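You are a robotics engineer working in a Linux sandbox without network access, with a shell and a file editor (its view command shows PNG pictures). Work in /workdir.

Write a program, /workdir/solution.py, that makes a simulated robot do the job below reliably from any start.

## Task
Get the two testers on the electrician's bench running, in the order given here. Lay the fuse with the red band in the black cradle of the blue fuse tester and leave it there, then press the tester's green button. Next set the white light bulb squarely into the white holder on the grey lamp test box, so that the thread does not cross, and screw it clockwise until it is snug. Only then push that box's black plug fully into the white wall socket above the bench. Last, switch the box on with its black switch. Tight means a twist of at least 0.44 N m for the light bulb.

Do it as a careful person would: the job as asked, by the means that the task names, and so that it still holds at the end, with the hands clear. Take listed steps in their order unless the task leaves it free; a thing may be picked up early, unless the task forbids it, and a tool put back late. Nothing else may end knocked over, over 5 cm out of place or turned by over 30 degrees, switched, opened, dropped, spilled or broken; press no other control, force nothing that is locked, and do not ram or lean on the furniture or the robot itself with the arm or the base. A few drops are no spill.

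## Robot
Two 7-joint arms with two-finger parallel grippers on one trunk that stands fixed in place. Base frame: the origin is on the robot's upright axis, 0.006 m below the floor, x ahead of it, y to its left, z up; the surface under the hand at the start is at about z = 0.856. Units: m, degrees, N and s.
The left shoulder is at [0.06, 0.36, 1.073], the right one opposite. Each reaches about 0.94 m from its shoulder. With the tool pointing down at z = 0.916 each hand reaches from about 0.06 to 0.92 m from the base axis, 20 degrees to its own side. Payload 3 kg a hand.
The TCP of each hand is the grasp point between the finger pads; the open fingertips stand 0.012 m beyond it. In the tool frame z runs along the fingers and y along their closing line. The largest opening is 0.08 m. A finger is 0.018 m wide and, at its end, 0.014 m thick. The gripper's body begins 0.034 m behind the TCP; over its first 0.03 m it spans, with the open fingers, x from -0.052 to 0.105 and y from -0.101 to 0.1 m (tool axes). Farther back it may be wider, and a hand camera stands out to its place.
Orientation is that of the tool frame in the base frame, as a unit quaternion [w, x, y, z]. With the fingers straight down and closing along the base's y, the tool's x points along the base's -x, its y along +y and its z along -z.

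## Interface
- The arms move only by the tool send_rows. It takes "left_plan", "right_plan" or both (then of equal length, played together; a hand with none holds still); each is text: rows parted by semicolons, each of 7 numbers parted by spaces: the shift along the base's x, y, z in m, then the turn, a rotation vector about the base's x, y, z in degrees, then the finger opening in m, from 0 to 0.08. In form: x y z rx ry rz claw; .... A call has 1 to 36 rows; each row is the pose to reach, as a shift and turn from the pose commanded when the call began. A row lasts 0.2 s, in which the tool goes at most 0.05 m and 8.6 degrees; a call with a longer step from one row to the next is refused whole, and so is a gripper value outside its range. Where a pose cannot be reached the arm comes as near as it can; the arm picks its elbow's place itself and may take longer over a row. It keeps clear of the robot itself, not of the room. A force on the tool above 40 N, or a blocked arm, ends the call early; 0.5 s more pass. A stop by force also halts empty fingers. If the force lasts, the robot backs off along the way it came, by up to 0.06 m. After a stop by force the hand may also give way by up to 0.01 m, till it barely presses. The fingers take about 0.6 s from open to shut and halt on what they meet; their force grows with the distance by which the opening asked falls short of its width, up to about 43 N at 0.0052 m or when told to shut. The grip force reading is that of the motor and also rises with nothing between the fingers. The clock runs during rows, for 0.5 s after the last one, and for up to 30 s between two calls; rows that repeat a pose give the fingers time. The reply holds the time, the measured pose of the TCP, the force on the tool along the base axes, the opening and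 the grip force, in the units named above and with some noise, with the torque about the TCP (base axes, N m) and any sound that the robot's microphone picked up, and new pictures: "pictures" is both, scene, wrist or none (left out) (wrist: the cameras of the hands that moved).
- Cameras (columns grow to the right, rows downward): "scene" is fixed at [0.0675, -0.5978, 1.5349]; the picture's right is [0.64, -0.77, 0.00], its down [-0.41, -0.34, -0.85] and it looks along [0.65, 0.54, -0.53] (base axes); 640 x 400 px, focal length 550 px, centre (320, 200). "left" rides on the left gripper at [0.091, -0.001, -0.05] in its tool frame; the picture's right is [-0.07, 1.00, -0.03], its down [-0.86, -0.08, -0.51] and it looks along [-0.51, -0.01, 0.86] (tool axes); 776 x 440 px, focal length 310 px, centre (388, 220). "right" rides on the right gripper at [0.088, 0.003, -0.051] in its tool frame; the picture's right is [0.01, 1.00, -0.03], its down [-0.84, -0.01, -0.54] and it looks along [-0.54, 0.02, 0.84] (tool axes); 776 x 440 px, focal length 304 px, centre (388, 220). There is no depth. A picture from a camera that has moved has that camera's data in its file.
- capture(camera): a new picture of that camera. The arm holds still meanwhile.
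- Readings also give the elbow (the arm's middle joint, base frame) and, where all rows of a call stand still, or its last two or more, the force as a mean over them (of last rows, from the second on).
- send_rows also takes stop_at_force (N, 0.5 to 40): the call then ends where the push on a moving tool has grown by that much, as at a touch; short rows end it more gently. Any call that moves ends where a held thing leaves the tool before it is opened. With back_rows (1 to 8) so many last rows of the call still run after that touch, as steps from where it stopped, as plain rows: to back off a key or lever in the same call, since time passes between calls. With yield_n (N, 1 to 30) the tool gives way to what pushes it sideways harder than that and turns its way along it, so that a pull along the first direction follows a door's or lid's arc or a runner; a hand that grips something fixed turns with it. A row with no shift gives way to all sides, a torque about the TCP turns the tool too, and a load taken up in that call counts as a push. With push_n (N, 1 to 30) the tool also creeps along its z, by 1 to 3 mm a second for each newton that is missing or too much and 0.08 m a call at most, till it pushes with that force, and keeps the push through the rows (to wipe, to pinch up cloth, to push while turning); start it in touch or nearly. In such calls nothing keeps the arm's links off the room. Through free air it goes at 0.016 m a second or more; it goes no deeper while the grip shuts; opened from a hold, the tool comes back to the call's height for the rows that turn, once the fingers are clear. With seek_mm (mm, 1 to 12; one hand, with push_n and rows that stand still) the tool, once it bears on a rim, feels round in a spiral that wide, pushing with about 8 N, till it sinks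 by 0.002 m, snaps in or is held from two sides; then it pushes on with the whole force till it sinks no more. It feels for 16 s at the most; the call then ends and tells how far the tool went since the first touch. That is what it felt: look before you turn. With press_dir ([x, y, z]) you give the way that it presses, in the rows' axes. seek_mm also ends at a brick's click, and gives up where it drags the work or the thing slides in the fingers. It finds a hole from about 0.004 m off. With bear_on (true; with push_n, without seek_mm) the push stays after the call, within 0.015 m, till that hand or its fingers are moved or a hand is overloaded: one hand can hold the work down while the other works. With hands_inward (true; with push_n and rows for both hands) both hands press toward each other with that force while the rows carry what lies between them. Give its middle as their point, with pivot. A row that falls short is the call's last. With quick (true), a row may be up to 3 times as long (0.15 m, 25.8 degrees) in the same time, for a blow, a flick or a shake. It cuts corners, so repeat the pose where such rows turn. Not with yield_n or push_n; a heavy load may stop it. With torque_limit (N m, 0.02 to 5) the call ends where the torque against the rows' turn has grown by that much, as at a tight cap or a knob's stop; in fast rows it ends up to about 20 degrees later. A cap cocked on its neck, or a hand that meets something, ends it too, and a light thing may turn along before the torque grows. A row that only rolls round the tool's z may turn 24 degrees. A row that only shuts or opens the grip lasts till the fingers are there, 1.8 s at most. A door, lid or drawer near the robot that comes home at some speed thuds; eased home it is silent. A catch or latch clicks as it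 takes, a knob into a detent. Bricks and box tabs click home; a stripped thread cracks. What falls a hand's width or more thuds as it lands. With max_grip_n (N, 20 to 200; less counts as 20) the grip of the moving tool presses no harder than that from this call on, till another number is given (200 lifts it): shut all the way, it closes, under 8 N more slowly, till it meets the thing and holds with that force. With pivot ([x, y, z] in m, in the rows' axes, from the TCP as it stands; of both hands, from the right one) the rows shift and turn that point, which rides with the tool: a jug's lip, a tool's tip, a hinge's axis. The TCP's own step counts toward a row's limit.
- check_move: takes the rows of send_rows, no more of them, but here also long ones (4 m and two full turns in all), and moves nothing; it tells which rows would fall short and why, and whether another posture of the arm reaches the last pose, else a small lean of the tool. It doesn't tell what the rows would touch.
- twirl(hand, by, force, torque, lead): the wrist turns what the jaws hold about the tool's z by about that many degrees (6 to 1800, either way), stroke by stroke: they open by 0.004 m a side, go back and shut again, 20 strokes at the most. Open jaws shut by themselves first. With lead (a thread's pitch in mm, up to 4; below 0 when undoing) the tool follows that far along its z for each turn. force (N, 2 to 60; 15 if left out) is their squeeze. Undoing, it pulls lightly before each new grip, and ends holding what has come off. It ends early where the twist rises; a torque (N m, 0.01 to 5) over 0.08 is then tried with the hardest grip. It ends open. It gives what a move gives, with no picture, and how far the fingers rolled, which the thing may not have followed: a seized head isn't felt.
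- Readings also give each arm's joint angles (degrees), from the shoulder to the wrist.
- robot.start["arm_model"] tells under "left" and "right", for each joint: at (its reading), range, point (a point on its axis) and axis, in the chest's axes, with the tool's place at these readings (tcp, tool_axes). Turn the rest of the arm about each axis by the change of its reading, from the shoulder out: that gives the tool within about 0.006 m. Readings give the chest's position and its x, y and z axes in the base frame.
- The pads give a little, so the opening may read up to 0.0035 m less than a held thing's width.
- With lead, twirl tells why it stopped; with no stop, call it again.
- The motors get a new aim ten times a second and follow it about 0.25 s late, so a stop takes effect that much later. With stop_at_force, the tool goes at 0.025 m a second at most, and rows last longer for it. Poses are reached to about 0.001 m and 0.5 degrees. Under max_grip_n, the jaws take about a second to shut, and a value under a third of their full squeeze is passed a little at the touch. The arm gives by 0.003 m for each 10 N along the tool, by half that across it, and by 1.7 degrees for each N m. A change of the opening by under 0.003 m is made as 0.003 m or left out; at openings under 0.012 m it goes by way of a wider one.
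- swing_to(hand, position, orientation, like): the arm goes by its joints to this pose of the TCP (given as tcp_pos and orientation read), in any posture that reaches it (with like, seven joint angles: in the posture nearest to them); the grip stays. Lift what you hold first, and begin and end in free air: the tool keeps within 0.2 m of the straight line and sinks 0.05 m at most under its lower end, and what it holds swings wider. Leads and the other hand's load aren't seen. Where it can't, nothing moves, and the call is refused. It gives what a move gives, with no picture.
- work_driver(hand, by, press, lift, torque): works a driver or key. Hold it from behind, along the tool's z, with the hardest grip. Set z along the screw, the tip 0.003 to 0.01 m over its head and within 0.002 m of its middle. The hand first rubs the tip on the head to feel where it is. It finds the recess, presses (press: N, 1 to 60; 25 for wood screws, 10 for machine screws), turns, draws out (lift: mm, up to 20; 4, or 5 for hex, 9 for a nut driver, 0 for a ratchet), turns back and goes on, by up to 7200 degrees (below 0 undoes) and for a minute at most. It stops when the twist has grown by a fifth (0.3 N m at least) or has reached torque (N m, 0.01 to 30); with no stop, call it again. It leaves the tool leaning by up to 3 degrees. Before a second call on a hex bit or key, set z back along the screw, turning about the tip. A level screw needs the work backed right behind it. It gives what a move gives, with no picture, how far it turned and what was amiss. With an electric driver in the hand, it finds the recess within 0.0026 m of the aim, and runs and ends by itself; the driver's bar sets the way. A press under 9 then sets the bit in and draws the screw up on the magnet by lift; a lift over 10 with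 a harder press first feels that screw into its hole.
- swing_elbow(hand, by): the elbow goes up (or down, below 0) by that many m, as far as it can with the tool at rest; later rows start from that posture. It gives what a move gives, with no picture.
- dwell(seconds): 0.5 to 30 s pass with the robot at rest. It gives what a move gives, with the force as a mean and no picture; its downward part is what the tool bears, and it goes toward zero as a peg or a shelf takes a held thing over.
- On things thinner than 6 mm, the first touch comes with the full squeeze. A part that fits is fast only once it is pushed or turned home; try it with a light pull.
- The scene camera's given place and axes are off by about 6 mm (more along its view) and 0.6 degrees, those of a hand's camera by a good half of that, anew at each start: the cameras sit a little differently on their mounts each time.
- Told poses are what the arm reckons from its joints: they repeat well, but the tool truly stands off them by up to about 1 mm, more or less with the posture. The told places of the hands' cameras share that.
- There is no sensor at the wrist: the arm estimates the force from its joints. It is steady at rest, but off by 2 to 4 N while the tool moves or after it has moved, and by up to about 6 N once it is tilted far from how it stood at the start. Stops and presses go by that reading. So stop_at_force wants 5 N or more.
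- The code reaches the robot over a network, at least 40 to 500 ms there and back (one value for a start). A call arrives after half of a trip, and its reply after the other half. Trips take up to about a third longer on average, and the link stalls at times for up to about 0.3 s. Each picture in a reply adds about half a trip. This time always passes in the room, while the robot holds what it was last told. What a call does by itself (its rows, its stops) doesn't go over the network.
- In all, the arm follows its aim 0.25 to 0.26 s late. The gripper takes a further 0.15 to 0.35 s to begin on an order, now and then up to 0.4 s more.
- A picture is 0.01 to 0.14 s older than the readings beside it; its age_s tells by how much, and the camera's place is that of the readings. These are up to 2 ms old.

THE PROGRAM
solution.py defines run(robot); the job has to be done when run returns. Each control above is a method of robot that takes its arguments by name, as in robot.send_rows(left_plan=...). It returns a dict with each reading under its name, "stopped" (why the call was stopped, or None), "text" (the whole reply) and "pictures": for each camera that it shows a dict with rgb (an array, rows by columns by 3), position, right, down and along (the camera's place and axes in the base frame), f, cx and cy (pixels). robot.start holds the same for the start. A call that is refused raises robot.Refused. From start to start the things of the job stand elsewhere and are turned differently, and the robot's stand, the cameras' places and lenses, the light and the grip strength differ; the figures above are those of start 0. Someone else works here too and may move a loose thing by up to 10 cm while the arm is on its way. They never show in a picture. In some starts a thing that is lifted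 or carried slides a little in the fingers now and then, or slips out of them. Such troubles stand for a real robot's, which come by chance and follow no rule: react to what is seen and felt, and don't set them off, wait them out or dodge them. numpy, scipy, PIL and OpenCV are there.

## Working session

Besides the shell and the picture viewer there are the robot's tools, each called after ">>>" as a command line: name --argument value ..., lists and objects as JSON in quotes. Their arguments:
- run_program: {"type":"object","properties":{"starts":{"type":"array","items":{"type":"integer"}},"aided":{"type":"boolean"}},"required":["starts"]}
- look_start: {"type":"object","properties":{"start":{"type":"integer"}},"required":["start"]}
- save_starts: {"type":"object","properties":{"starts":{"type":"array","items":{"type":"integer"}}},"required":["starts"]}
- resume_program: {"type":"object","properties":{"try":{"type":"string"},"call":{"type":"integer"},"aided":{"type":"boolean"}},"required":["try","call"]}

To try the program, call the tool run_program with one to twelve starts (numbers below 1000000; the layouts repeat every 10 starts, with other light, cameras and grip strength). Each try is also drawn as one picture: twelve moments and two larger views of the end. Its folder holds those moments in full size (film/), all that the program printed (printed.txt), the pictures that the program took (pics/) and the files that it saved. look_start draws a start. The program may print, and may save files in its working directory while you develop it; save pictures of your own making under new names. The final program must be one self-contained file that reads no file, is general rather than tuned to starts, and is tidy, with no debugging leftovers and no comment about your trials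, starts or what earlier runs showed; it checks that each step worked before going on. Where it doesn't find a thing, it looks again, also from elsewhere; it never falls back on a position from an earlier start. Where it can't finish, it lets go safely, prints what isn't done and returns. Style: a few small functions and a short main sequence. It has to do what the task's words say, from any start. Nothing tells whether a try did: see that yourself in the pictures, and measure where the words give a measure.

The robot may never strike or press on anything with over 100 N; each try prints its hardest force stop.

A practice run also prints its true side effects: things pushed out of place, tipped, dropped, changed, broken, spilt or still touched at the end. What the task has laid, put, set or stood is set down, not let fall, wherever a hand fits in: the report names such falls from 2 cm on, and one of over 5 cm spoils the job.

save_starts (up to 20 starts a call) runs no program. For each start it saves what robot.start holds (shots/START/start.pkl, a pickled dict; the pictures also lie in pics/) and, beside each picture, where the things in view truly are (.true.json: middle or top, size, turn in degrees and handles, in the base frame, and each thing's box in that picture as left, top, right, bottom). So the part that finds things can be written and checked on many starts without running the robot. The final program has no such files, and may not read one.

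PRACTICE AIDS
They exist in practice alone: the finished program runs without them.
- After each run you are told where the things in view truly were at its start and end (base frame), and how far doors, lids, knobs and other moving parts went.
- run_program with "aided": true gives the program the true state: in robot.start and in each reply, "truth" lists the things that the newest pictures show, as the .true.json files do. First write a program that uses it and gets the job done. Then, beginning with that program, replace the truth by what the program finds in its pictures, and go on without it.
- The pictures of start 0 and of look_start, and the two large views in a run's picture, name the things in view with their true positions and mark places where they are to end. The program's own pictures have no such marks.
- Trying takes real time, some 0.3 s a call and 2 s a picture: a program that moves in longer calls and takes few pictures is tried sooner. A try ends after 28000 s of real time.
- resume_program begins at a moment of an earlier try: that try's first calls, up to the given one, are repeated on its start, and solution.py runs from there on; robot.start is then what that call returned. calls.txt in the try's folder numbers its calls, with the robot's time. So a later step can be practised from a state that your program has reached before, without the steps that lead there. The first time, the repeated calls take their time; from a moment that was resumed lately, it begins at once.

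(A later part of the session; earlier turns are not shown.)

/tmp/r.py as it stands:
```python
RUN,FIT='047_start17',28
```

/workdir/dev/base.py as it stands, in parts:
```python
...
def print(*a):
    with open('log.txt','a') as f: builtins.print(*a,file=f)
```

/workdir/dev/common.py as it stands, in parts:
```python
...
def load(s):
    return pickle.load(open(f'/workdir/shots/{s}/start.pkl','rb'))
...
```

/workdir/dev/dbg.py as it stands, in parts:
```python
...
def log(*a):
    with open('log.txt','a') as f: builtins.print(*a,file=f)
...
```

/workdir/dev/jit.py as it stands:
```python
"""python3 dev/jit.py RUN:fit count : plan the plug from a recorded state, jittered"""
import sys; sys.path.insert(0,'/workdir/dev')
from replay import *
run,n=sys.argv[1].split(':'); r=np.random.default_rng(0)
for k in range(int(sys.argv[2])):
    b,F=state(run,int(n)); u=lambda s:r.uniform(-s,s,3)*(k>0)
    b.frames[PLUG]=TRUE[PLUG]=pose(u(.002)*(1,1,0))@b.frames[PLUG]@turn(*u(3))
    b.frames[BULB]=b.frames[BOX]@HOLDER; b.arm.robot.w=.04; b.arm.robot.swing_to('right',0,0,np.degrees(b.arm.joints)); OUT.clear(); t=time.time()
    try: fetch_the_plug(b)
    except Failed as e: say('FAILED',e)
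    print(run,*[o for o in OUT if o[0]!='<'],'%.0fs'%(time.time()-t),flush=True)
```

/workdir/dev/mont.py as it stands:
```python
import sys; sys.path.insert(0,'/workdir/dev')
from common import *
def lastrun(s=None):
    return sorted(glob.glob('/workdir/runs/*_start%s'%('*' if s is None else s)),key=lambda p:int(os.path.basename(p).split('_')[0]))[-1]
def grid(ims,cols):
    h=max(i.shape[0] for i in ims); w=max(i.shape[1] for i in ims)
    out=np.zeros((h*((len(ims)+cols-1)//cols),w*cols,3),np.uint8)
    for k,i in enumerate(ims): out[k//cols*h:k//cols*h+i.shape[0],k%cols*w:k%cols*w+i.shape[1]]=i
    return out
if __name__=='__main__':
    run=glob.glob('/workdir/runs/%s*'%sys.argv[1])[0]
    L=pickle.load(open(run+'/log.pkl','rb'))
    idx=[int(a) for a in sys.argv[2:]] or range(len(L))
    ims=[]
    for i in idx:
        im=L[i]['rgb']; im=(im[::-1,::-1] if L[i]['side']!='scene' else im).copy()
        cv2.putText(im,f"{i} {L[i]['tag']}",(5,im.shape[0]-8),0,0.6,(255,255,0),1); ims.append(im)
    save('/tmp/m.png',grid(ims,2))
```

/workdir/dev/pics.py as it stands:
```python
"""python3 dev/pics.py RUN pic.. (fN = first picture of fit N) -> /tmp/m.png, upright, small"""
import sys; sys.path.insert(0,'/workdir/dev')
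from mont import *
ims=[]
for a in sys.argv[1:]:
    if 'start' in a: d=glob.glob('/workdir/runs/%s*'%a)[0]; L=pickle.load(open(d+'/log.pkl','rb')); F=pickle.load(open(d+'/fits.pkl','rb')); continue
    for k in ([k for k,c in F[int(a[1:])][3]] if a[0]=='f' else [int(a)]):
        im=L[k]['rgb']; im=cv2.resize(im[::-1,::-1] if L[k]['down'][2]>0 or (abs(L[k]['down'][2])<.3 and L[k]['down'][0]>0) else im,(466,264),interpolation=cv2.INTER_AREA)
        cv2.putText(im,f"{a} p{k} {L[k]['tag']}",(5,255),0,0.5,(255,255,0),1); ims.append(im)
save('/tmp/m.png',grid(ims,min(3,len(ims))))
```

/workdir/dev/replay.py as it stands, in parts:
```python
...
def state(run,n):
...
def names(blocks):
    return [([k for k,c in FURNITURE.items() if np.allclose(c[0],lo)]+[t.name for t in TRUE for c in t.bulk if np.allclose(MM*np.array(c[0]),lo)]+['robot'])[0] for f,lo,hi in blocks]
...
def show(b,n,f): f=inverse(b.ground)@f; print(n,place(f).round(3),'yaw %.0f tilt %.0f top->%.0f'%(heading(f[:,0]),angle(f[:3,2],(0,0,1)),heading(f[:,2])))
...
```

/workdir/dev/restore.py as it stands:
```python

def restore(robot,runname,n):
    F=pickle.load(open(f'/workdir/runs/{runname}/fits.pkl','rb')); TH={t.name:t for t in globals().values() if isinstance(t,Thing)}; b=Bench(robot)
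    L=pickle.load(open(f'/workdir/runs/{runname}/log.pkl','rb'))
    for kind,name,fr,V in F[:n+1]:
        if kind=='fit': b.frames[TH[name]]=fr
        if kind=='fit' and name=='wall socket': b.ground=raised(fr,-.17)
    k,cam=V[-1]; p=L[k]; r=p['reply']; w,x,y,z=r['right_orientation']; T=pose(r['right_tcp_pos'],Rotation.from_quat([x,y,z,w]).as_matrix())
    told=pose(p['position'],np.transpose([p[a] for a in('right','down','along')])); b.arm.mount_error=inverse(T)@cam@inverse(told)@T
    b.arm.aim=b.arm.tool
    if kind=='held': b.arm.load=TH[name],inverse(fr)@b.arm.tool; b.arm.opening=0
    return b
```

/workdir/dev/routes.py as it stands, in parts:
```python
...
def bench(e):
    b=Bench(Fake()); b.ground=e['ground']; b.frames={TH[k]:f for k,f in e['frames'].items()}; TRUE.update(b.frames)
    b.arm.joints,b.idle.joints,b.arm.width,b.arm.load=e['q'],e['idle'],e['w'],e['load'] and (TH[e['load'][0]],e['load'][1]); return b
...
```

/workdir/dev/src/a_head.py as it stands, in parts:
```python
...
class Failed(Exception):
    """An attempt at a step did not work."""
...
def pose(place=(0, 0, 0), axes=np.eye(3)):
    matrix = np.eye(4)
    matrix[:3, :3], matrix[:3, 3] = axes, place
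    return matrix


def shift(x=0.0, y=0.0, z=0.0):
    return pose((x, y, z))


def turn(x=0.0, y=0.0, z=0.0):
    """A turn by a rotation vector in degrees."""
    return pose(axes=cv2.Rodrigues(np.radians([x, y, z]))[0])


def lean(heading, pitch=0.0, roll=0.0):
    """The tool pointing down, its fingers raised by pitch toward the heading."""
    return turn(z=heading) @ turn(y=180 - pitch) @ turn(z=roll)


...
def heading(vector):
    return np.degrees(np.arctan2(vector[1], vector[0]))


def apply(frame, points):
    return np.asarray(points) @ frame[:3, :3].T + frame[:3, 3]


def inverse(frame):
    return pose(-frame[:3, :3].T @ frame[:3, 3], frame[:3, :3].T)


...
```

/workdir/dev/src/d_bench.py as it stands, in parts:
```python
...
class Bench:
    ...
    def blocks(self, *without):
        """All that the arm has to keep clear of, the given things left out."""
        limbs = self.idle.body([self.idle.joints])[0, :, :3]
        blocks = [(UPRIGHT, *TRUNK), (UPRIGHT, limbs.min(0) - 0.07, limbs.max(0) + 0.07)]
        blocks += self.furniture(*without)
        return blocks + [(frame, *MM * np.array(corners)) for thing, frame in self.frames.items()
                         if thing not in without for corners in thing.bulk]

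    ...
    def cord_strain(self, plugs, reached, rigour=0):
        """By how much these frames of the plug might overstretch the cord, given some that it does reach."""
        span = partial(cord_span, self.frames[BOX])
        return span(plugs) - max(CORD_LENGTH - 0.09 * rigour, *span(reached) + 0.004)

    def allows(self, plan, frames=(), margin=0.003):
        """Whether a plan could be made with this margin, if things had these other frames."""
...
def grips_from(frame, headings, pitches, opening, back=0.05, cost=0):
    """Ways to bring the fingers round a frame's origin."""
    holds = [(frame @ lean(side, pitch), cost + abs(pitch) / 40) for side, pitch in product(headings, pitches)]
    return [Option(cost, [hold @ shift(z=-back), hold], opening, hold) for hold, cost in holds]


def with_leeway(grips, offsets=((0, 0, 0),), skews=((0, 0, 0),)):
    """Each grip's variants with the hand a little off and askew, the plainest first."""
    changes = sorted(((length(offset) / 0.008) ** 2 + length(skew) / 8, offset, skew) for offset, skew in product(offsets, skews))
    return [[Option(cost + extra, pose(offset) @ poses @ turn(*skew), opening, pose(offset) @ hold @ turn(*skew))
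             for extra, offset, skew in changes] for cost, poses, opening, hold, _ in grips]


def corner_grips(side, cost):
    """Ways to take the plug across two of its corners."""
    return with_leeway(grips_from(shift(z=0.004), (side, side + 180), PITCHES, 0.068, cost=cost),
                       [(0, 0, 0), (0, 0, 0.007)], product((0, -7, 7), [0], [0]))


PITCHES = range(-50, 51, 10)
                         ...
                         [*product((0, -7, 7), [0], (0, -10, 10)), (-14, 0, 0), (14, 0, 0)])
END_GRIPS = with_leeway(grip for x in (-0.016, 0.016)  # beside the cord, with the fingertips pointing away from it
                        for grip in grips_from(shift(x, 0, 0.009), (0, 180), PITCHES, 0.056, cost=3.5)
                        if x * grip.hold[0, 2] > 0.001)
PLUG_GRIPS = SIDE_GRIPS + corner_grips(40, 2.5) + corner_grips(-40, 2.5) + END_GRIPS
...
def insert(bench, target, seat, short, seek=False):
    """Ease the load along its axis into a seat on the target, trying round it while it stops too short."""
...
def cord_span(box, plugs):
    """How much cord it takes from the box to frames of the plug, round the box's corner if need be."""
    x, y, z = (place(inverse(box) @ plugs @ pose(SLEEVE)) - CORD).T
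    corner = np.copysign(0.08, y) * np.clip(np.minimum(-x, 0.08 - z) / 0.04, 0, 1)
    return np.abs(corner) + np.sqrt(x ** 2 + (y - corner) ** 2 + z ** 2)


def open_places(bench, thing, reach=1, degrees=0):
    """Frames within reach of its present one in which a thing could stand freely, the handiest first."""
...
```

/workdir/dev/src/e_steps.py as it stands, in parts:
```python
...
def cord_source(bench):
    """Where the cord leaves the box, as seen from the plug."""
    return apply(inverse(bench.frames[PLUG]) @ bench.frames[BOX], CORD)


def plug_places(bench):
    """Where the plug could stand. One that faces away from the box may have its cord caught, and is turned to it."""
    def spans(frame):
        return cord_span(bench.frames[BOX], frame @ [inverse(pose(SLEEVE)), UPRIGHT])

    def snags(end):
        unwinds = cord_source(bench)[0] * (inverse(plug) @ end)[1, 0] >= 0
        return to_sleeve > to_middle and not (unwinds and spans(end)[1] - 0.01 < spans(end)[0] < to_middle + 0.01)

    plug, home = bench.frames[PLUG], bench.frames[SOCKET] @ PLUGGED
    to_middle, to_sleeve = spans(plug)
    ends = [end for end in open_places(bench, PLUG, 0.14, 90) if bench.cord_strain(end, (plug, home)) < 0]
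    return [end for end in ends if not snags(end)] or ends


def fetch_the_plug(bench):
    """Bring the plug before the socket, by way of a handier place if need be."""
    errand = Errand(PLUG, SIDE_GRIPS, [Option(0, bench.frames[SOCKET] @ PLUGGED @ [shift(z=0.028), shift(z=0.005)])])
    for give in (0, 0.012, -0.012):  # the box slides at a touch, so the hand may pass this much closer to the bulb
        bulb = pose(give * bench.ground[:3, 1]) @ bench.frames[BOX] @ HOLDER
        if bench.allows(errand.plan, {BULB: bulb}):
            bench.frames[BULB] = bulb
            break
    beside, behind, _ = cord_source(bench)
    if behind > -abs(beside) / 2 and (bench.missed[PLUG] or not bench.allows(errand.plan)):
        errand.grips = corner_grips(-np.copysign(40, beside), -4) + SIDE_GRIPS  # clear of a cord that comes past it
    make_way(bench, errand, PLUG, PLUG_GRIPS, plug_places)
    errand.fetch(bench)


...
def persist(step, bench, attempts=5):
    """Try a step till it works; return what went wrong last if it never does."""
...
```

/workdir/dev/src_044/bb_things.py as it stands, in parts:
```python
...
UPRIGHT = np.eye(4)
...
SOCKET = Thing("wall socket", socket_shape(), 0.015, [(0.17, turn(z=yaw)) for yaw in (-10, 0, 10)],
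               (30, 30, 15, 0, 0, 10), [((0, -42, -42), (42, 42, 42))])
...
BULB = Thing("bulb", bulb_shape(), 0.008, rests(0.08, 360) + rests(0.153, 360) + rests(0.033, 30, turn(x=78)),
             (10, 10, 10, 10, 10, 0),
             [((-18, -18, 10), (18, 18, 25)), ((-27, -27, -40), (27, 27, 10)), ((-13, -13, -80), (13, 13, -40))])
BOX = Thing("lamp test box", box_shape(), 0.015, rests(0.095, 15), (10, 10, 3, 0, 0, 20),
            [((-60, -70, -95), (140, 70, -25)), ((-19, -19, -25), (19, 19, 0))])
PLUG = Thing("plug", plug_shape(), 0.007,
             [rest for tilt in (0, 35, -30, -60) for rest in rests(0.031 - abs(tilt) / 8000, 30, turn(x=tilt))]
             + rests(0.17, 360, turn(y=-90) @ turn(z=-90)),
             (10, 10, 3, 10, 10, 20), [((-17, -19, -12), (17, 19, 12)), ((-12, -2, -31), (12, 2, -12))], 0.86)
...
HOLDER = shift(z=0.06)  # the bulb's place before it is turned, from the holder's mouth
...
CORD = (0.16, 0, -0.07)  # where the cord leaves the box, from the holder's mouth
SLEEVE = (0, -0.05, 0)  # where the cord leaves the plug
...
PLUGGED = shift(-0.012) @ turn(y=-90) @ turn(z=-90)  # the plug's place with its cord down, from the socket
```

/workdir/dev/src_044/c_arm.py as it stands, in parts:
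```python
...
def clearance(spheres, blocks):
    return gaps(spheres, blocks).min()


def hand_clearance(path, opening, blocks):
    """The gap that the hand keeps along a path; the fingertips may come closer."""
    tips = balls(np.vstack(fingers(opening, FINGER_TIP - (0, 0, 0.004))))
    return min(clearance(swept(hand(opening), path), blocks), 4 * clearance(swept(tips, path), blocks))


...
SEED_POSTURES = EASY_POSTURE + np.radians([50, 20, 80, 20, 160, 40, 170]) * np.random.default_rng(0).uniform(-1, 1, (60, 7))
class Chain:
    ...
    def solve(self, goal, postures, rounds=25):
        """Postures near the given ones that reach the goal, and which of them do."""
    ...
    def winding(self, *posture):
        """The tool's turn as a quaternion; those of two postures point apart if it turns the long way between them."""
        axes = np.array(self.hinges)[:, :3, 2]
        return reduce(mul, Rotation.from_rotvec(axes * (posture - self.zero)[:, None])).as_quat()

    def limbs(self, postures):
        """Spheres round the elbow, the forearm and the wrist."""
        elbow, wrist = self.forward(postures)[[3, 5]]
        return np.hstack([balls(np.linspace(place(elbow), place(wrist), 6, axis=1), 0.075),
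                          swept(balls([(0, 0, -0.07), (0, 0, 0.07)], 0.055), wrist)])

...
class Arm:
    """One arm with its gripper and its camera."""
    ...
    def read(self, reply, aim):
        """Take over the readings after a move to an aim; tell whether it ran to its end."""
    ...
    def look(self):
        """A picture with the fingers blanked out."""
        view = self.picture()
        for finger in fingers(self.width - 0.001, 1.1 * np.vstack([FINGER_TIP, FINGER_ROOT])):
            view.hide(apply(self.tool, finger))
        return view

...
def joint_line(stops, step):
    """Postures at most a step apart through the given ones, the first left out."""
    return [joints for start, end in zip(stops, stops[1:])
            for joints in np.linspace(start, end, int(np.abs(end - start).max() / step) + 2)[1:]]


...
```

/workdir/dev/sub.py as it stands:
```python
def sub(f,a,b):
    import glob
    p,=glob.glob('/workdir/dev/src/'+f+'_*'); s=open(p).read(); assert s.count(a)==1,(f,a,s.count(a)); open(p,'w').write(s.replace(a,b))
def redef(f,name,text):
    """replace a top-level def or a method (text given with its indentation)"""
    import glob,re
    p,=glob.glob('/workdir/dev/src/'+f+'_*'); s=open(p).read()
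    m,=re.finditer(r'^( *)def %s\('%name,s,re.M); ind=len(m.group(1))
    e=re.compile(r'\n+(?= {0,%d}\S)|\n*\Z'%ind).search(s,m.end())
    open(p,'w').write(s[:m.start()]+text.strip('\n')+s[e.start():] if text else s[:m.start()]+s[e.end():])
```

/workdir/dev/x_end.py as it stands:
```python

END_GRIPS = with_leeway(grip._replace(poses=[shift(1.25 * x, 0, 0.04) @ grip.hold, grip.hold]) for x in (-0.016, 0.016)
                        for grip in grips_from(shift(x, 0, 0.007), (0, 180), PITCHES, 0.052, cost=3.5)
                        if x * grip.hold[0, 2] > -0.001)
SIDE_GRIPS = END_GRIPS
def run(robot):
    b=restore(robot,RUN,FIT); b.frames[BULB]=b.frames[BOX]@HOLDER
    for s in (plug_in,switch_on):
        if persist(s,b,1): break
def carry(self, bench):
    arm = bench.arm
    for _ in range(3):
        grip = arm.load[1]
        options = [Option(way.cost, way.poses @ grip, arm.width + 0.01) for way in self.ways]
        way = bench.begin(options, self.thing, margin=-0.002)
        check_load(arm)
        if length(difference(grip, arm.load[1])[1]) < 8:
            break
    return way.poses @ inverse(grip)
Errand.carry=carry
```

>>> resume_program --try "047_start17" --call 166 --aided true

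```text
start 17: the program ran to its end; ended at 333 s after 22 calls; force stops 0; side effects: lamp tester plug is still touched; lamp tester is still touched; picture: runs/049_start17/film.png
truly, at the start (base frame, m): red fuse middle [0.395, 0.271, 0.864], turned 54.0 degrees; fuse cradle top [0.497, 0.288, 0.897], turned -86.0 degrees; fuse test button middle [0.585, 0.249, 0.901], slid to -0.0 (shut 0.0, open 0.004); lamp test box middle [0.842, -0.09, 0.903], turned -117.0 degrees; lamp test box plug middle [0.917, -0.258, 0.878], turned -13.0 degrees; lamp test box socket middle [0.963, -0.324, 1.026], turned -85.0 degrees; lamp test switch middle [0.746, -0.098, 0.885], turned to -0.0 degrees (shut 0.0, open 50.0); earths drawer middle [0.857, -0.132, 1.378], slid to 0.0254 (shut 0.0, open 0.128); markers drawer middle [0.857, -0.132, 1.248], slid to 0.0253 (shut 0.0, open 0.128); saddles drawer middle [0.882, -0.13, 1.313], slid to -0.0 (shut 0.0, open 0.128); cable connector middle [0.803, 0.244, 1.369], turned -102.0 degrees; crimps drawer middle [0.875, -0.03, 1.313], slid to 0.0 (shut 0.0, open 0.128); caps drawer middle [0.833, 0.168, 1.313], slid to 0.0255 (shut 0.0, open 0.128); studs drawer middle [0.875, -0.03, 1.378], slid to 0.0 (shut 0.0, open 0.128); lock rings drawer middle [0.875, -0.03, 1.248], slid to 0.0 (shut 0.0, open 0.128); ties packet middle [0.824, 0.066, 1.441], turned -89.0 degrees
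truly, at the end (base frame, m): red fuse middle [0.496, 0.29, 0.906], turned 95.0 degrees; fuse cradle top [0.497, 0.288, 0.897], turned -86.0 degrees; fuse test button middle [0.585, 0.249, 0.901], slid to -0.0 (shut 0.0, open 0.004); lamp test box middle [0.844, -0.173, 0.903], turned -119.0 degrees; lamp test box plug middle [0.944, -0.372, 0.963], turned -94.0 degrees; lamp test box socket middle [0.963, -0.324, 1.026], turned -85.0 degrees; lamp test switch middle [0.748, -0.177, 0.885], turned to -0.0 degrees (shut 0.0, open 50.0); lamp test box cord middle [0.891, -0.344, 0.895]; light bulb middle [0.864, -0.138, 0.981], turned 78.0 degrees; markers drawer middle [0.857, -0.132, 1.248], slid to 0.0253 (shut 0.0, open 0.128); double socket plate middle [0.561, -0.254, 0.869], turned -84.0 degrees; double socket plate middle [0.56, -0.253, 0.86], turned -87.0 degrees; connectors bin middle [0.555, -0.537, 0.891], turned -85.0 degrees; voltage pen middle [0.48, 0.509, 0.865], turned -75.0 degrees; saddles drawer middle [0.882, -0.13, 1.313], slid to -0.0 (shut 0.0, open 0.128); fuse tester middle [0.537, 0.29, 0.882], turned -86.0 degrees
truly, parts that move: fuse test button slides from 0 (shut) to 4 (open) mm: -0 at the start, -0 to -0 on the way, -0 at the end; lamp test switch turns from 0 (shut) to 50 (open) degrees: -0 at the start, -0 to -0 on the way, -0 at the end; earths drawer slides from 0 (shut) to 128 (open) mm: 25.4 at the start, 25.4 to 25.4 on the way, 25.4 at the end; markers drawer slides from 0 (shut) to 128 (open) mm: 25.3 at the start, 25.3 to 25.3 on the way, 25.3 at the end; saddles drawer slides from 0 (shut) to 128 (open) mm: -0 at the start, -0 to -0 on the way, -0 at the end; crimps drawer slides from 0 (shut) to 128 (open) mm: 0 at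 the start, 0 to 0 on the way, 0 at the end; caps drawer slides from 0 (shut) to 128 (open) mm: 25.5 at the start, 25.5 to 25.5 on the way, 25.5 at the end; studs drawer slides from 0 (shut) to 128 (open) mm: 0 at the start, 0 to 0 on the way, 0 at the end
```

```bash
cd /workdir; A='## plug_in' W=170 dev/lg 049 '^[!]|FAILED|chose|slide|route|fit plug|held|swing' | tail -n +8 | head -50
```

```text
#0 [9] fit plug sup 0.63 ev 122 err [-0.2 -0.2 -0.1] yaw -20 tilt 13.6 (true -19 16)
# chose cost 4.0 -13/33/-0.5 -> -17/90/-0.0 gap 6 39 open 0.052
.10 swing_to r t 312.2 [0.8959, -0.2793, 0.9682] F [-2.0, 0.2, 1.2] M [-0.22, -0.1, 0.22] w 0.0799 dq 0.9 
.11 swing_to r t 313.8 [0.9323, -0.2715, 0.9416] F [-3.7, -0.6, -0.2] M [-0.08, -0.37, 0.24] w 0.0799 dq 0.3 
# chose cost 0.0 -17/90/-0.0 -> -17/90/-0.0 gap 39 open 0.050
.17 swing_to r t 326.3 [0.9075, -0.3111, 0.9199] F [-1.5, 2.1, -1.1] M [-0.11, -0.03, -0.03] w 0.0403 dq 0.9 
.18 swing_to r t 327.4 [0.8841, -0.3625, 0.9303] F [-3.1, 1.3, 0.1] M [-0.09, -0.25, -0.11] w 0.0403 dq 1.2 
.19 swing_to r t 328.7 [0.8831, -0.4001, 0.9268] F [-1.1, 2.5, -1.6] M [-0.19, -0.03, 0.07] w 0.0403 dq 1.8 
.20 swing_to r t 330.1 [0.8997, -0.4077, 0.9291] F [-2.0, 0.3, -0.7] M [-0.21, -0.18, 0.06] w 0.0403 dq 0.8 
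.21 swing_to r t 331.4 [0.9357, -0.3839, 0.949] F [-1.9, -0.7, 1.0] M [-0.12, -0.06, 0.1] w 0.0403 dq 0.3 
!22 swing_to r t 332.5 [0.9275, -0.3868, 0.9673] F [-1.4, -1.8, -0.9] M [-0.04, 0.19, 0.33] w 0.04 dq 16.2 stopped (right hand): the arm was blocked (forearm on something
#! FAILED the right arm was stopped on its way
```

```bash
cd /workdir; ls runs/049_start17/film; python3 - <<'EOF'
import cv2,glob,numpy as np
f=sorted(glob.glob('/workdir/runs/049_start17/film/*'))
print([cv2.imread(x).shape for x in f[-3:]])
im=cv2.imread('/workdir/runs/049_start17/film.png'); print(im.shape); h=im.shape[0]
cv2.imwrite('/tmp/m.png',im[int(h*.58):])
EOF
```

```text
00_297s.png
01_297s.png
02_314s.png
03_314s.png
04_314s.png
05_314s.png
06_331s.png
07_331s.png
08_331s.png
09_331s.png
10_333s.png
11_333s.png
[(400, 640, 3), (400, 640, 3), (400, 640, 3)]
(1000, 1280, 3)
```

View /tmp/m.png

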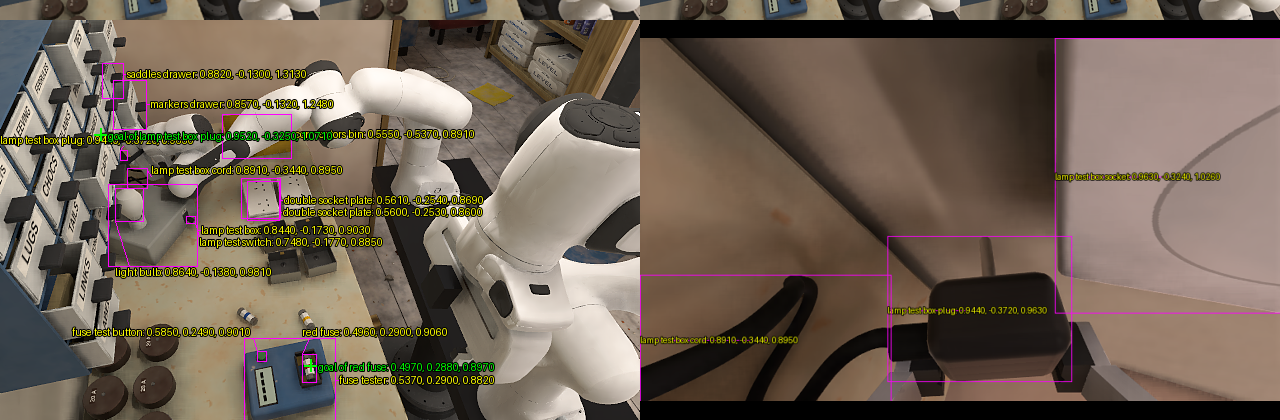

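```bash
cd /workdir; cat > /tmp/t2.py <<'EOF'
import sys; sys.path.insert(0,'/workdir/dev')
from replay import *
for run,n in (('047_start17',28),('047_start27',27),('044_start7',27)):
    b,F=state(run,n); b.frames[BULB]=b.frames[BOX]@HOLDER; a=b.arm; print(F[n][:2]); show(b,'plug',b.frames[PLUG])
    bl=b.blocks(PLUG); N=names(bl); home=b.frames[SOCKET]@PLUGGED; P=b.frames[PLUG]
    for sk in (-7,-14,-21,-28):
        row=[]
        for pitch in (5,10,15,20,25,30):
            R=[]
            for z,y,x in product((.011,),(-.008,0,.008),(0,)):
                hold=shift(z=z)@lean(40,pitch)@turn(sk,0,0)@shift(x,y,0)
                path=P@np.array([hold@shift(z=-.05),hold]); h=[hand_clearance(path,.074,[x]) for x in bl]; R.append((min(h),N[np.argmin(h)][:6],y))
            r=max(R); row.append('%3.0f %s %2.0f (%3.0f)'%(r[0]*1000,r[1],r[2]*1000,R[1][0]*1000))
        print(sk,' | '.join(row))
EOF
python3 /tmp/t2.py
```

```text
('fit', 'plug')
plug [-0.038  0.067  0.032] yaw -22 tilt 15 top->173
-7 -15 wall s  8 (-17) |  -4 wall s  8 ( -6) |  -3 lamp t -8 ( -3) |  -6 lamp t -8 ( -6) |  -9 lamp t -8 ( -9) | -10 lamp t -8 (-13)
-14 -22 wall s  8 (-25) | -11 wall s  8 (-14) |  -1 lamp t  8 ( -4) |   3 lamp t  0 (  3) |   0 lamp t -8 ( -1) |  -0 lamp t -8 ( -4)
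-21 -29 wall s  8 (-32) | -19 wall s  8 (-23) | -10 wall s  8 (-13) |  -0 wall s  8 ( -4) |   5 wall s  0 (  5) |   7 bench  0 (  7)
-28 -36 wall s  8 (-40) | -28 wall s  8 (-31) | -19 wall s  8 (-23) | -10 wall s  8 (-14) |  -1 wall s  8 ( -6) |   7 bench  8 (  3)
('fit', 'plug')
plug [-0.039  0.067  0.032] yaw -23 tilt 16 top->175
-7  -9 wall s  8 (-12) |  -1 lamp t  8 ( -1) |  -3 lamp t -8 ( -3) |  -7 lamp t -8 ( -7) | -10 lamp t -8 (-10) | -11 lamp t -8 (-14)
-14 -17 wall s  8 (-19) |  -6 wall s  8 ( -9) |   1 wall s  0 (  1) |   2 lamp t  0 (  2) |  -1 lamp t -8 ( -2) |  -1 lamp t -8 ( -5)
-21 -24 wall s  8 (-27) | -14 wall s  8 (-18) |  -5 wall s  8 ( -8) |   3 lamp t  8 (  1) |   9 lamp t  0 (  9) |   5 bench  8 (  4)
-28 -31 wall s  8 (-35) | -23 wall s  8 (-26) | -14 wall s  8 (-18) |  -5 wall s  8 ( -9) |   4 wall s  8 ( -1) |   4 bench  8 (  2)
('confirm', 'lamp test box')
plug [-0.032  0.067  0.029] yaw -22 tilt 4 top->69
-7 -38 wall s  8 (-39) | -43 wall s -8 (-45) | -39 wall s  8 (-42) | -28 wall s  8 (-31) | -18 wall s  8 (-20) |  -7 wall s  8 ( -9)
-14 -45 wall s  8 (-49) | -40 wall s  0 (-40) | -46 wall s  8 (-48) | -35 wall s  8 (-38) | -25 wall s  8 (-28) | -15 wall s  8 (-18)
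-21 -42 wall s -8 (-44) | -42 wall s  8 (-45) | -40 wall s -8 (-43) | -43 wall s  8 (-46) | -33 wall s  8 (-36) | -23 wall s  8 (-27)
-28 -41 back w  0 (-41) | -39 wall s -8 (-42) | -40 wall s  8 (-42) | -40 wall s -8 (-44) | -38 wall s -8 (-45) | -32 wall s  8 (-36)
```

```bash
cd /workdir; cat > /tmp/x.py <<'EOF'
_sw=Arm.swing
def sw(arm,P):
    if not arm.load: return _sw(arm,P)
    for j in joint_line([arm.joints,*P],.24)[:9]:
        _sw(arm,[j]); arm.look(); t=TRUTH['lamp test box']; log('# box',t['centre'],t['yaw'],TRUTH['lamp test box plug']['centre'])
    raise Failed('end')
Arm.swing=sw
EOF
dev/mk dev/restore.py /tmp/r.py dev/x_end.py /tmp/x.py
```

```text
(no output)
```

>>> resume_program --try "047_start17" --call 166 --aided true

```text
start 17: the program ran to its end; ended at 335 s after 34 calls; force stops 0; side effects: lamp tester plug is still touched; picture: runs/050_start17/film.png
truly, at the start (base frame, m): red fuse middle [0.395, 0.271, 0.864], turned 54.0 degrees; fuse cradle top [0.497, 0.288, 0.897], turned -86.0 degrees; fuse test button middle [0.585, 0.249, 0.901], slid to -0.0 (shut 0.0, open 0.004); lamp test box middle [0.842, -0.09, 0.903], turned -117.0 degrees; lamp test box plug middle [0.917, -0.258, 0.878], turned -13.0 degrees; lamp test box socket middle [0.963, -0.324, 1.026], turned -85.0 degrees; lamp test switch middle [0.746, -0.098, 0.885], turned to -0.0 degrees (shut 0.0, open 50.0); earths drawer middle [0.857, -0.132, 1.378], slid to 0.0254 (shut 0.0, open 0.128); markers drawer middle [0.857, -0.132, 1.248], slid to 0.0253 (shut 0.0, open 0.128); saddles drawer middle [0.882, -0.13, 1.313], slid to -0.0 (shut 0.0, open 0.128); cable connector middle [0.803, 0.244, 1.369], turned -102.0 degrees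; crimps drawer middle [0.875, -0.03, 1.313], slid to 0.0 (shut 0.0, open 0.128); caps drawer middle [0.833, 0.168, 1.313], slid to 0.0255 (shut 0.0, open 0.128); studs drawer middle [0.875, -0.03, 1.378], slid to 0.0 (shut 0.0, open 0.128); lock rings drawer middle [0.875, -0.03, 1.248], slid to 0.0 (shut 0.0, open 0.128); ties packet middle [0.824, 0.066, 1.441], turned -89.0 degrees
truly, at the end (base frame, m): red fuse middle [0.496, 0.29, 0.906], turned 95.0 degrees; fuse cradle top [0.497, 0.288, 0.897], turned -86.0 degrees; fuse test button middle [0.585, 0.249, 0.901], slid to -0.0 (shut 0.0, open 0.004); lamp test box middle [0.846, -0.166, 0.903], turned -116.0 degrees; lamp test box plug middle [0.906, -0.38, 0.921], turned -80.0 degrees; lamp test box socket middle [0.963, -0.324, 1.026], turned -85.0 degrees; lamp test switch middle [0.75, -0.174, 0.885], turned to -0.0 degrees (shut 0.0, open 50.0); lamp test box cord middle [0.855, -0.361, 0.888]; light bulb middle [0.864, -0.13, 0.981], turned 80.0 degrees; cable connector middle [0.623, -0.581, 0.866], turned -29.0 degrees; cable connector middle [0.579, -0.562, 0.866], turned 21.0 degrees; double socket plate middle [0.561, -0.254, 0.869], turned -84.0 degrees; connectors bin middle [0.555, -0.537, 0.891], turned -85.0 degrees; double socket plate middle [0.56, -0.253, 0.86], turned -87.0 degrees; cable connector middle [0.544, -0.581, 0.866], turned -32.0 degrees; markers drawer middle [0.857, -0.132, 1.248], slid to 0.0253 (shut 0.0, open 0.128)
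truly, parts that move: fuse test button slides from 0 (shut) to 4 (open) mm: -0 at the start, -0 to -0 on the way, -0 at the end; lamp test switch turns from 0 (shut) to 50 (open) degrees: -0 at the start, -0 to -0 on the way, -0 at the end; earths drawer slides from 0 (shut) to 128 (open) mm: 25.4 at the start, 25.4 to 25.4 on the way, 25.4 at the end; markers drawer slides from 0 (shut) to 128 (open) mm: 25.3 at the start, 25.3 to 25.3 on the way, 25.3 at the end; saddles drawer slides from 0 (shut) to 128 (open) mm: -0 at the start, -0 to -0 on the way, -0 at the end; crimps drawer slides from 0 (shut) to 128 (open) mm: 0 at the start, 0 to 0 on the way, 0 at the end; caps drawer slides from 0 (shut) to 128 (open) mm: 25.5 at the start, 25.5 to 25.5 on the way, 25.5 at the end; studs drawer slides from 0 (shut) to 128 (open) mm: 0 at the start, 0 to 0 on the way, 0 at the end
```

```bash
cd /workdir; grep '# box' runs/050*/log.txt; python3 dev/pics.py 050_start17 5 6 7 8 9 10 11 12 13
```

```text
# box [0.845, -0.094, 0.903] -115.0 [0.907, -0.278, 0.896]
# box [0.85, -0.111, 0.903] -112.0 [0.899, -0.301, 0.904]
# box [0.85, -0.135, 0.903] -113.0 [0.89, -0.326, 0.91]
# box [0.847, -0.16, 0.903] -116.0 [0.878, -0.351, 0.917]
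# box [0.847, -0.162, 0.903] -116.0 [0.88, -0.359, 0.916]
# box [0.846, -0.165, 0.903] -117.0 [0.883, -0.367, 0.918]
# box [0.846, -0.165, 0.903] -117.0 [0.885, -0.377, 0.917]
# box [0.846, -0.166, 0.903] -116.0 [0.887, -0.385, 0.916]
# box [0.846, -0.166, 0.903] -116.0 [0.906, -0.38, 0.921]
```

View /tmp/m.png

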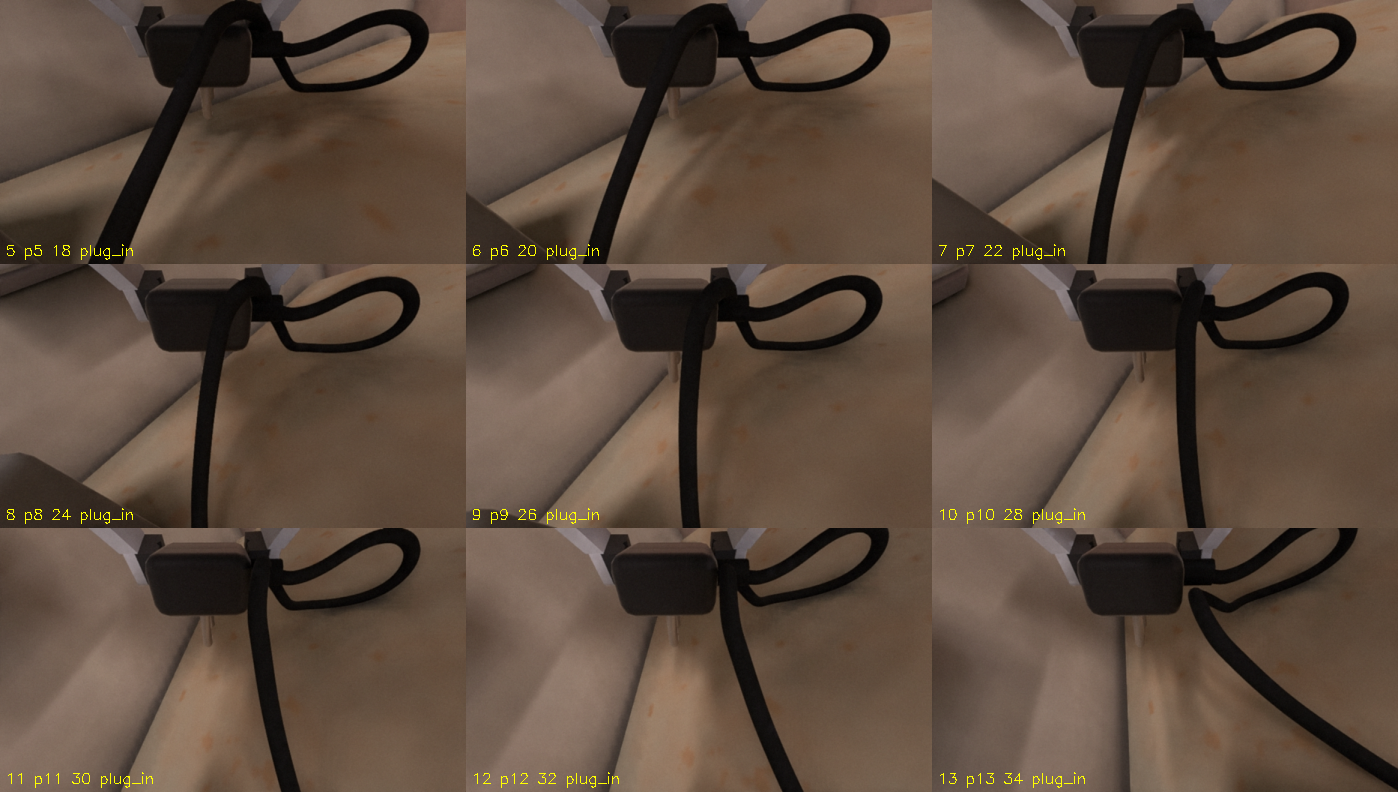

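```bash
cd /workdir; cat > /tmp/t3.py <<'EOF'
import sys; sys.path.insert(0,'/workdir/dev')
from replay import *
b,F=state('047_start17',28); b.frames[BULB]=b.frames[BOX]@HOLDER; a=b.arm
L=pickle.load(open(glob.glob('/workdir/runs/050*')[0]+'/log.pkl','rb'))
hold=shift(.016,0,.007)@lean(0,20)
for k in range(5,14):
    a.read(L[k]['reply'],UPRIGHT); t=L[k]['truth']['lamp test box']; B=pose(t['centre'])@turn(z=t['yaw'])@shift(-.04,0,.0475)
    c=apply(hold@inverse(a.tool)@B,CORD); print(k,c.round(3),'past %.0f'%np.degrees(np.arctan2(-c[1],-c[0])))
bl=b.blocks(PLUG); N=names(bl); P=b.frames[PLUG]; ex=apply(inverse(b.ground)@b.frames[BOX],CORD); print(ex, cord_source(b))
for r,az in product((.13,.10),(-45,-60,-75,-90,-105,-120)):
    spot=ex*(1,1,0)+(r*np.cos(np.radians(az)),r*np.sin(np.radians(az)),.036); row=[]
    for past in (30,50,70,90):
        yaw=az-past; T=b.ground@pose(spot)@turn(z=yaw)@hold; h=[hand_clearance([T],.052,[x]) for x in bl]
        S,ok=a.chain.solve(T,SEED_POSTURES); S=[s for s in S[ok] if a.chain.winding(*s)@a.chain.winding(*np.radians([17,60,-16,61,1,28,32]))>0]
        row.append('%4d: %3.0f %s /%3.0f'%(yaw,1000*min(h),N[np.argmin(h)][:6],1000*max([clearance(a.chain.limbs([s]),bl) for s in S],default=-.099)))
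    print(spot[:2].round(2),' | '.join(row))
EOF
python3 /tmp/t3.py;  A='## plug_in' W=170 dev/lg 047_start24 'chose|fit plug'; A='## plug_in' W=170 dev/lg 047_start34 'chose|fit plug'
```

```text
5 [-0.133  0.025 -0.002] past -11
6 [-0.121  0.023 -0.02 ] past -11
7 [-0.118  0.013 -0.031] past -6
8 [-0.117  0.002 -0.041] past -1
9 [-0.123 -0.014 -0.04 ] past 6
10 [-0.128 -0.035 -0.04 ] past 15
11 [-0.13  -0.052 -0.039] past 22
12 [-0.127 -0.07  -0.036] past 29
13 [-0.11  -0.114 -0.017] past 46
[-0.1578  0.1361  0.0252] [-0.1345  0.0206  0.026 ]
[-0.07  0.04]  -75: -16 lamp t /-99 |  -95:  -6 wall s /-99 | -115: -21 wall s /-99 | -135: -15 wall s /-99
[-0.09  0.02]  -90: -15 lamp t / 60 | -110: -12 wall s /-99 | -130:  -4 wall s /-99 | -150:   5 wall s /-99
[-0.12  0.01] -105:  -0 lamp t / 60 | -125:  14 lamp t / 46 | -145:  35 wall s /-99 | -165:  28 wall s /-99
[-0.16  0.01] -120:  17 lamp t / 55 | -140:  31 lamp t /-99 | -160:  54 bench /-99 | -180:  41 lamp t /-99
[-0.19  0.01] -135:  33 lamp t / 51 | -155:  49 lamp t /-99 | -175:  54 bench /-99 | -195:  47 lamp t /-99
[-0.22  0.02] -150:  47 lamp t /-99 | -170:  54 bench /-99 | -190:  53 lamp t /-99 | -210:  50 lamp t /117
[-0.09  0.07]  -75: -16 lamp t / 49 |  -95: -16 lamp t /-99 | -115:  -9 wall s /-99 | -135:  -6 wall s /-99
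[-0.11  0.05]  -90: -16 lamp t / 47 | -110: -16 lamp t /-99 | -130:  11 wall s /-99 | -150:  11 lamp t /-99
[-0.13  0.04] -105: -16 lamp t / 43 | -125: -11 lamp t / 32 | -145:  20 lamp t /-99 | -165:  13 lamp t /-99
[-0.16  0.04] -120:  -8 lamp t / 40 | -140:   1 lamp t /-99 | -160:  32 lamp t /-99 | -180:  16 lamp t /-99
[-0.18  0.04] -135:   5 lamp t / 37 | -155:  20 lamp t /-99 | -175:  29 lamp t /-99 | -195:  19 lamp t /-99
[-0.21  0.05] -150:  17 lamp t /-99 | -170:  36 lamp t /-99 | -190:  23 lamp t /-99 | -210:  21 lamp t / 99
=== 047_start24
#28 [153] fit plug sup 0.77 ev 189 err [-1.2 0.7 -2.1] yaw 13 tilt 20.3 (true 14 21)
# chose cost 4.4 24/28/-0.3 -> -103/31/-0.5 gap 15 19 open 0.068
# chose cost 0.2 -107/32/-0.5 -> -107/32/-0.5 gap 21 open 0.063
#32 [184] fit plug sup 0.76 ev 189 err [-1.2 0.2 -1.3] yaw -38 tilt 17.9 (true -38 18)
# chose cost -3.8 83/13/-0.0 -> 12/84/-0.6 gap 39 39 open 0.068
# chose cost 0.0 10/91/-0.7 -> 10/91/-0.7 gap 47 open 0.063
#35 [204] fit plug sup 0.78 ev 198 err [-0.9 0.7 -2.3] yaw -11 tilt 22.3 (true -11 23)
#36 [214] fit plug sup 0.76 ev 189 err [-1.3 0.4 -2.] yaw -11 tilt 21.6 (true -11 23)
# chose cost -2.6 47/46/0.7 -> -20/109/0.6 gap 21 33 open 0.068
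# chose cost 0.0 -20/109/0.6 -> -20/109/0.6 gap 33 open 0.063
#43 [254] fit plug sup 0.74 ev 172 err [-0.3 0.8 -2.4] yaw -84 tilt 89.9 (true -85 90)
# chose cost 0.2 -49/50/0.8 -> -49/14/0.2 gap 14 open 0.030
=== 047_start34
#28 [177] fit plug sup 0.79 ev 198 err [1.1 1.4 -0.3] yaw 19 tilt 21.6 (true 19 22)
# chose cost 4.4 32/29/-0.3 -> -97/31/-0.5 gap 11 19 open 0.068
# chose cost 0.2 -97/31/-0.5 -> -97/31/-0.5 gap 19 open 0.064
#32 [206] fit plug sup 0.74 ev 179 err [0.2 0.7 -0.1] yaw -41 tilt 17.4 (true -41 18)
# chose cost -3.8 83/13/-0.0 -> 14/84/-0.6 gap 39 39 open 0.068
# chose cost 0.0 14/83/-0.6 -> 14/83/-0.6 gap 38 open 0.064
#39 [243] fit plug sup 0.65 ev 141 err [0.3 -0.1 -0.4] yaw -85 tilt 88.3 (true -85 90)
# chose cost 0.2 -46/50/0.8 -> -46/14/0.2 gap 13 open 0.030
```

```bash
cd /workdir; A='## plug_in' W=170 dev/lg 047_start24 '^[!]|FAILED|chose|slide|route|fit plug|held' | sed -n 10,26p; cat > /tmp/e.py <<'EOF'
import sys; sys.path.insert(0,'dev')
from sub import *
redef('e','cord_source','''def bearing(bench, plug):
    """By how many degrees a frame of the plug has to turn for its sleeve to face where the cord leaves the box."""
    return heading(apply(turn(z=90) @ inverse(plug) @ bench.frames[BOX], CORD))
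''')
redef('e','plug_places','''def plug_places(bench):
    """Where the plug could stand. One that faces away from the box may have its cord caught, and is turned to it."""
    def frees(end):
        before, after = cord_span(bench.frames[BOX], [plug, end] @ inverse(pose(SLEEVE)))
        return after < before + 0.01 and 0 < np.sign(away) * bearing(bench, end) < abs(away) - 50

    plug, home = bench.frames[PLUG], bench.frames[SOCKET] @ PLUGGED
    ends = [end for end in open_places(bench, PLUG, 0.14, 120) if bench.cord_strain(end, (plug, home)) < 0]
    away = bearing(bench, plug)
    return [end for end in ends if abs(away) < 80 or frees(end)] or ends
''')
sub('e','''    beside, behind, _ = cord_source(bench)
    if behind > -abs(beside) / 2 and (bench.missed[PLUG] or not bench.allows(errand.plan)):
        errand.grips = corner_grips(-np.copysign(40, beside), -4)''','''    away = bearing(bench, bench.frames[PLUG])
    if abs(away) > 63 and (bench.missed[PLUG] or not bench.allows(errand.plan)):
        errand.grips = corner_grips(-np.copysign(40, away), -4)''')
sub('d','''END_GRIPS = with_leeway(grip for x in (-0.016, 0.016)  # beside the cord, with the fingertips pointing away from it
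                        for grip in grips_from(shift(x, 0, 0.009), (0, 180), PITCHES, 0.056, cost=3.5)
                        if x * grip.hold[0, 2] > 0.001)''','''END_GRIPS = with_leeway(grip._replace(poses=[shift(1.25 * x, 0, 0.04) @ grip.hold, grip.hold]) for x in (-0.016, 0.016)
                        for grip in grips_from(shift(x, 0, 0.007), (0, 180), PITCHES, 0.052, cost=3.5)
                        if x * grip.hold[0, 2] > 0.001)  # from beside the cord, the fingertips pointing away from it''')
EOF
python3 /tmp/e.py; cat > dev/x_go.py <<'EOF'

def run(robot):
    b=restore(robot,RUN,FIT); b.frames[BULB]=b.frames[BOX]@HOLDER
    for s in (plug_in,switch_on):
        if persist(s,b,TRIES): break
EOF
echo "RUN,FIT,TRIES='047_start17',28,1" > /tmp/r.py; dev/mk dev/restore.py /tmp/r.py dev/x_go.py;  dev/pp plug 2 4 | cut -c1-250; python3 dev/jit.py 047_start17:28 3 & python3 dev/jit.py 047_start27:27 3; wait
```

```text
!169 r t 356.4 [0.8129, -0.3297, 0.8822] F [-0.5, -1.4, 0.7] M [0.04, -0.11, 0.17] w 0.053 {'force': 6} 
#! FAILED the right hand finds no clear way
#32 [184] fit plug sup 0.76 ev 189 err [-1.2 0.2 -1.3] yaw -38 tilt 17.9 (true -38 18)
# chose cost -3.8 83/13/-0.0 -> 12/84/-0.6 gap 39 39 open 0.068
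#34 [191] held plug sup 0.66 ev 47 err [-1.6 0.6 -1.1] yaw -37 tilt 10.4 (true -37 11)
# slide [-3.1 -0.1 11.3] [4.5 6.4 1.] w 0.0528
# chose cost 0.0 10/91/-0.7 -> 10/91/-0.7 gap 47 open 0.063
!192 swing_to r t 401.5 [0.8358, -0.2876, 0.9072] F [0.8, -1.3, -1.7] M [0.11, 0.32, 0.31] w 0.0 dq 0.4 stopped (right hand): the held thing left the tool; the commanded 
#! FAILED the right arm was stopped on its way
#35 [204] fit plug sup 0.78 ev 198 err [-0.9 0.7 -2.3] yaw -11 tilt 22.3 (true -11 23)
#36 [214] fit plug sup 0.76 ev 189 err [-1.3 0.4 -2.] yaw -11 tilt 21.6 (true -11 23)
# chose cost -2.6 47/46/0.7 -> -20/109/0.6 gap 21 33 open 0.068
#38 [223] held plug sup 0.73 ev 29 err [-0.2 0.7 -1.1] yaw -10 tilt 21.6 (true -11 23)
# slide [1.3 0.3 -0.1] [-0.1 0. 0.1] w 0.0532
# chose cost 0.0 -20/109/0.6 -> -20/109/0.6 gap 33 open 0.063
#39 [231] held plug sup 0.71 ev 27 err [-0.3 1.1 -1.3] yaw -86 tilt 89.9 (true -86 91)
# slide [0.1 0.5 -0.3] [-0.1 -0. 0.1] w 0.0532
ok  2 plug [c0.0 -51/0/-0.0>-51/0/-0.0 gap56/38 o50 1s] <L13 r1.00 s3 d1 0s> put plug [-0.19 -0.11] -135 [c0.8 129/30/+0.5>-6/60/-0.9 gap47/18 o50 0s] <L250 r1.00 s7 d5 1s> calls 44 11s
ok  4 plug [c4.4 31/28/-0.3>-97/31/-0.5 gap11/19 o68 0s] <L331 r1.00 s8 d4 1s> put plug [-0.14  0.01] -76 [c-3.8 149/10/+0.2>13/84/-0.6 gap49/39 o68 1s] <L211 r1.00 s4 d7 0s> calls 51 18s
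047_start27 [c3.4 8/22/+0.2>-90/7/-0.0 gap4/22 o68 1s] put plug [-0.14  0.01] -143 [c-3.5 80/20/-0.3>18/77/+0.6 gap44/36 o68 1s] 10s
047_start17 [c5.0 -13/35/-0.6>-109/20/-0.3 gap8/6 o52 1s] put plug [-0.11  0.01] -112 SHORT SHORT SHORT SHORT SHORT SHORT SHORT SHORT SHORT SHORT SHORT [c-3.7 -69/10/+0.2>-5/96/+0.6 gap17/39 o68 1s] 10s
047_start27 [c-1.8 29/26/+0.4>-0/102/+0.6 gap4/41 o68 0s] 6s
047_start17 [c3.4 15/21/+0.1>-92/7/-0.0 gap3/22 o68 1s] put plug [-0.14  0.01] -145 [c-3.5 78/20/-0.3>19/77/+0.6 gap46/36 o68 1s] 9s
047_start27 [c5.0 -15/33/-0.5>-110/20/-0.3 gap6/6 o52 1s] put plug [-0.11  0.01] -113 SHORT SHORT SHORT SHORT SHORT SHORT SHORT SHORT SHORT SHORT SHORT SHORT [c-3.7 -70/10/+0.2>-5/96/+0.6 gap17/39 o68 1s] 10s
047_start17 FAILED the right hand finds no clear way 7s
```

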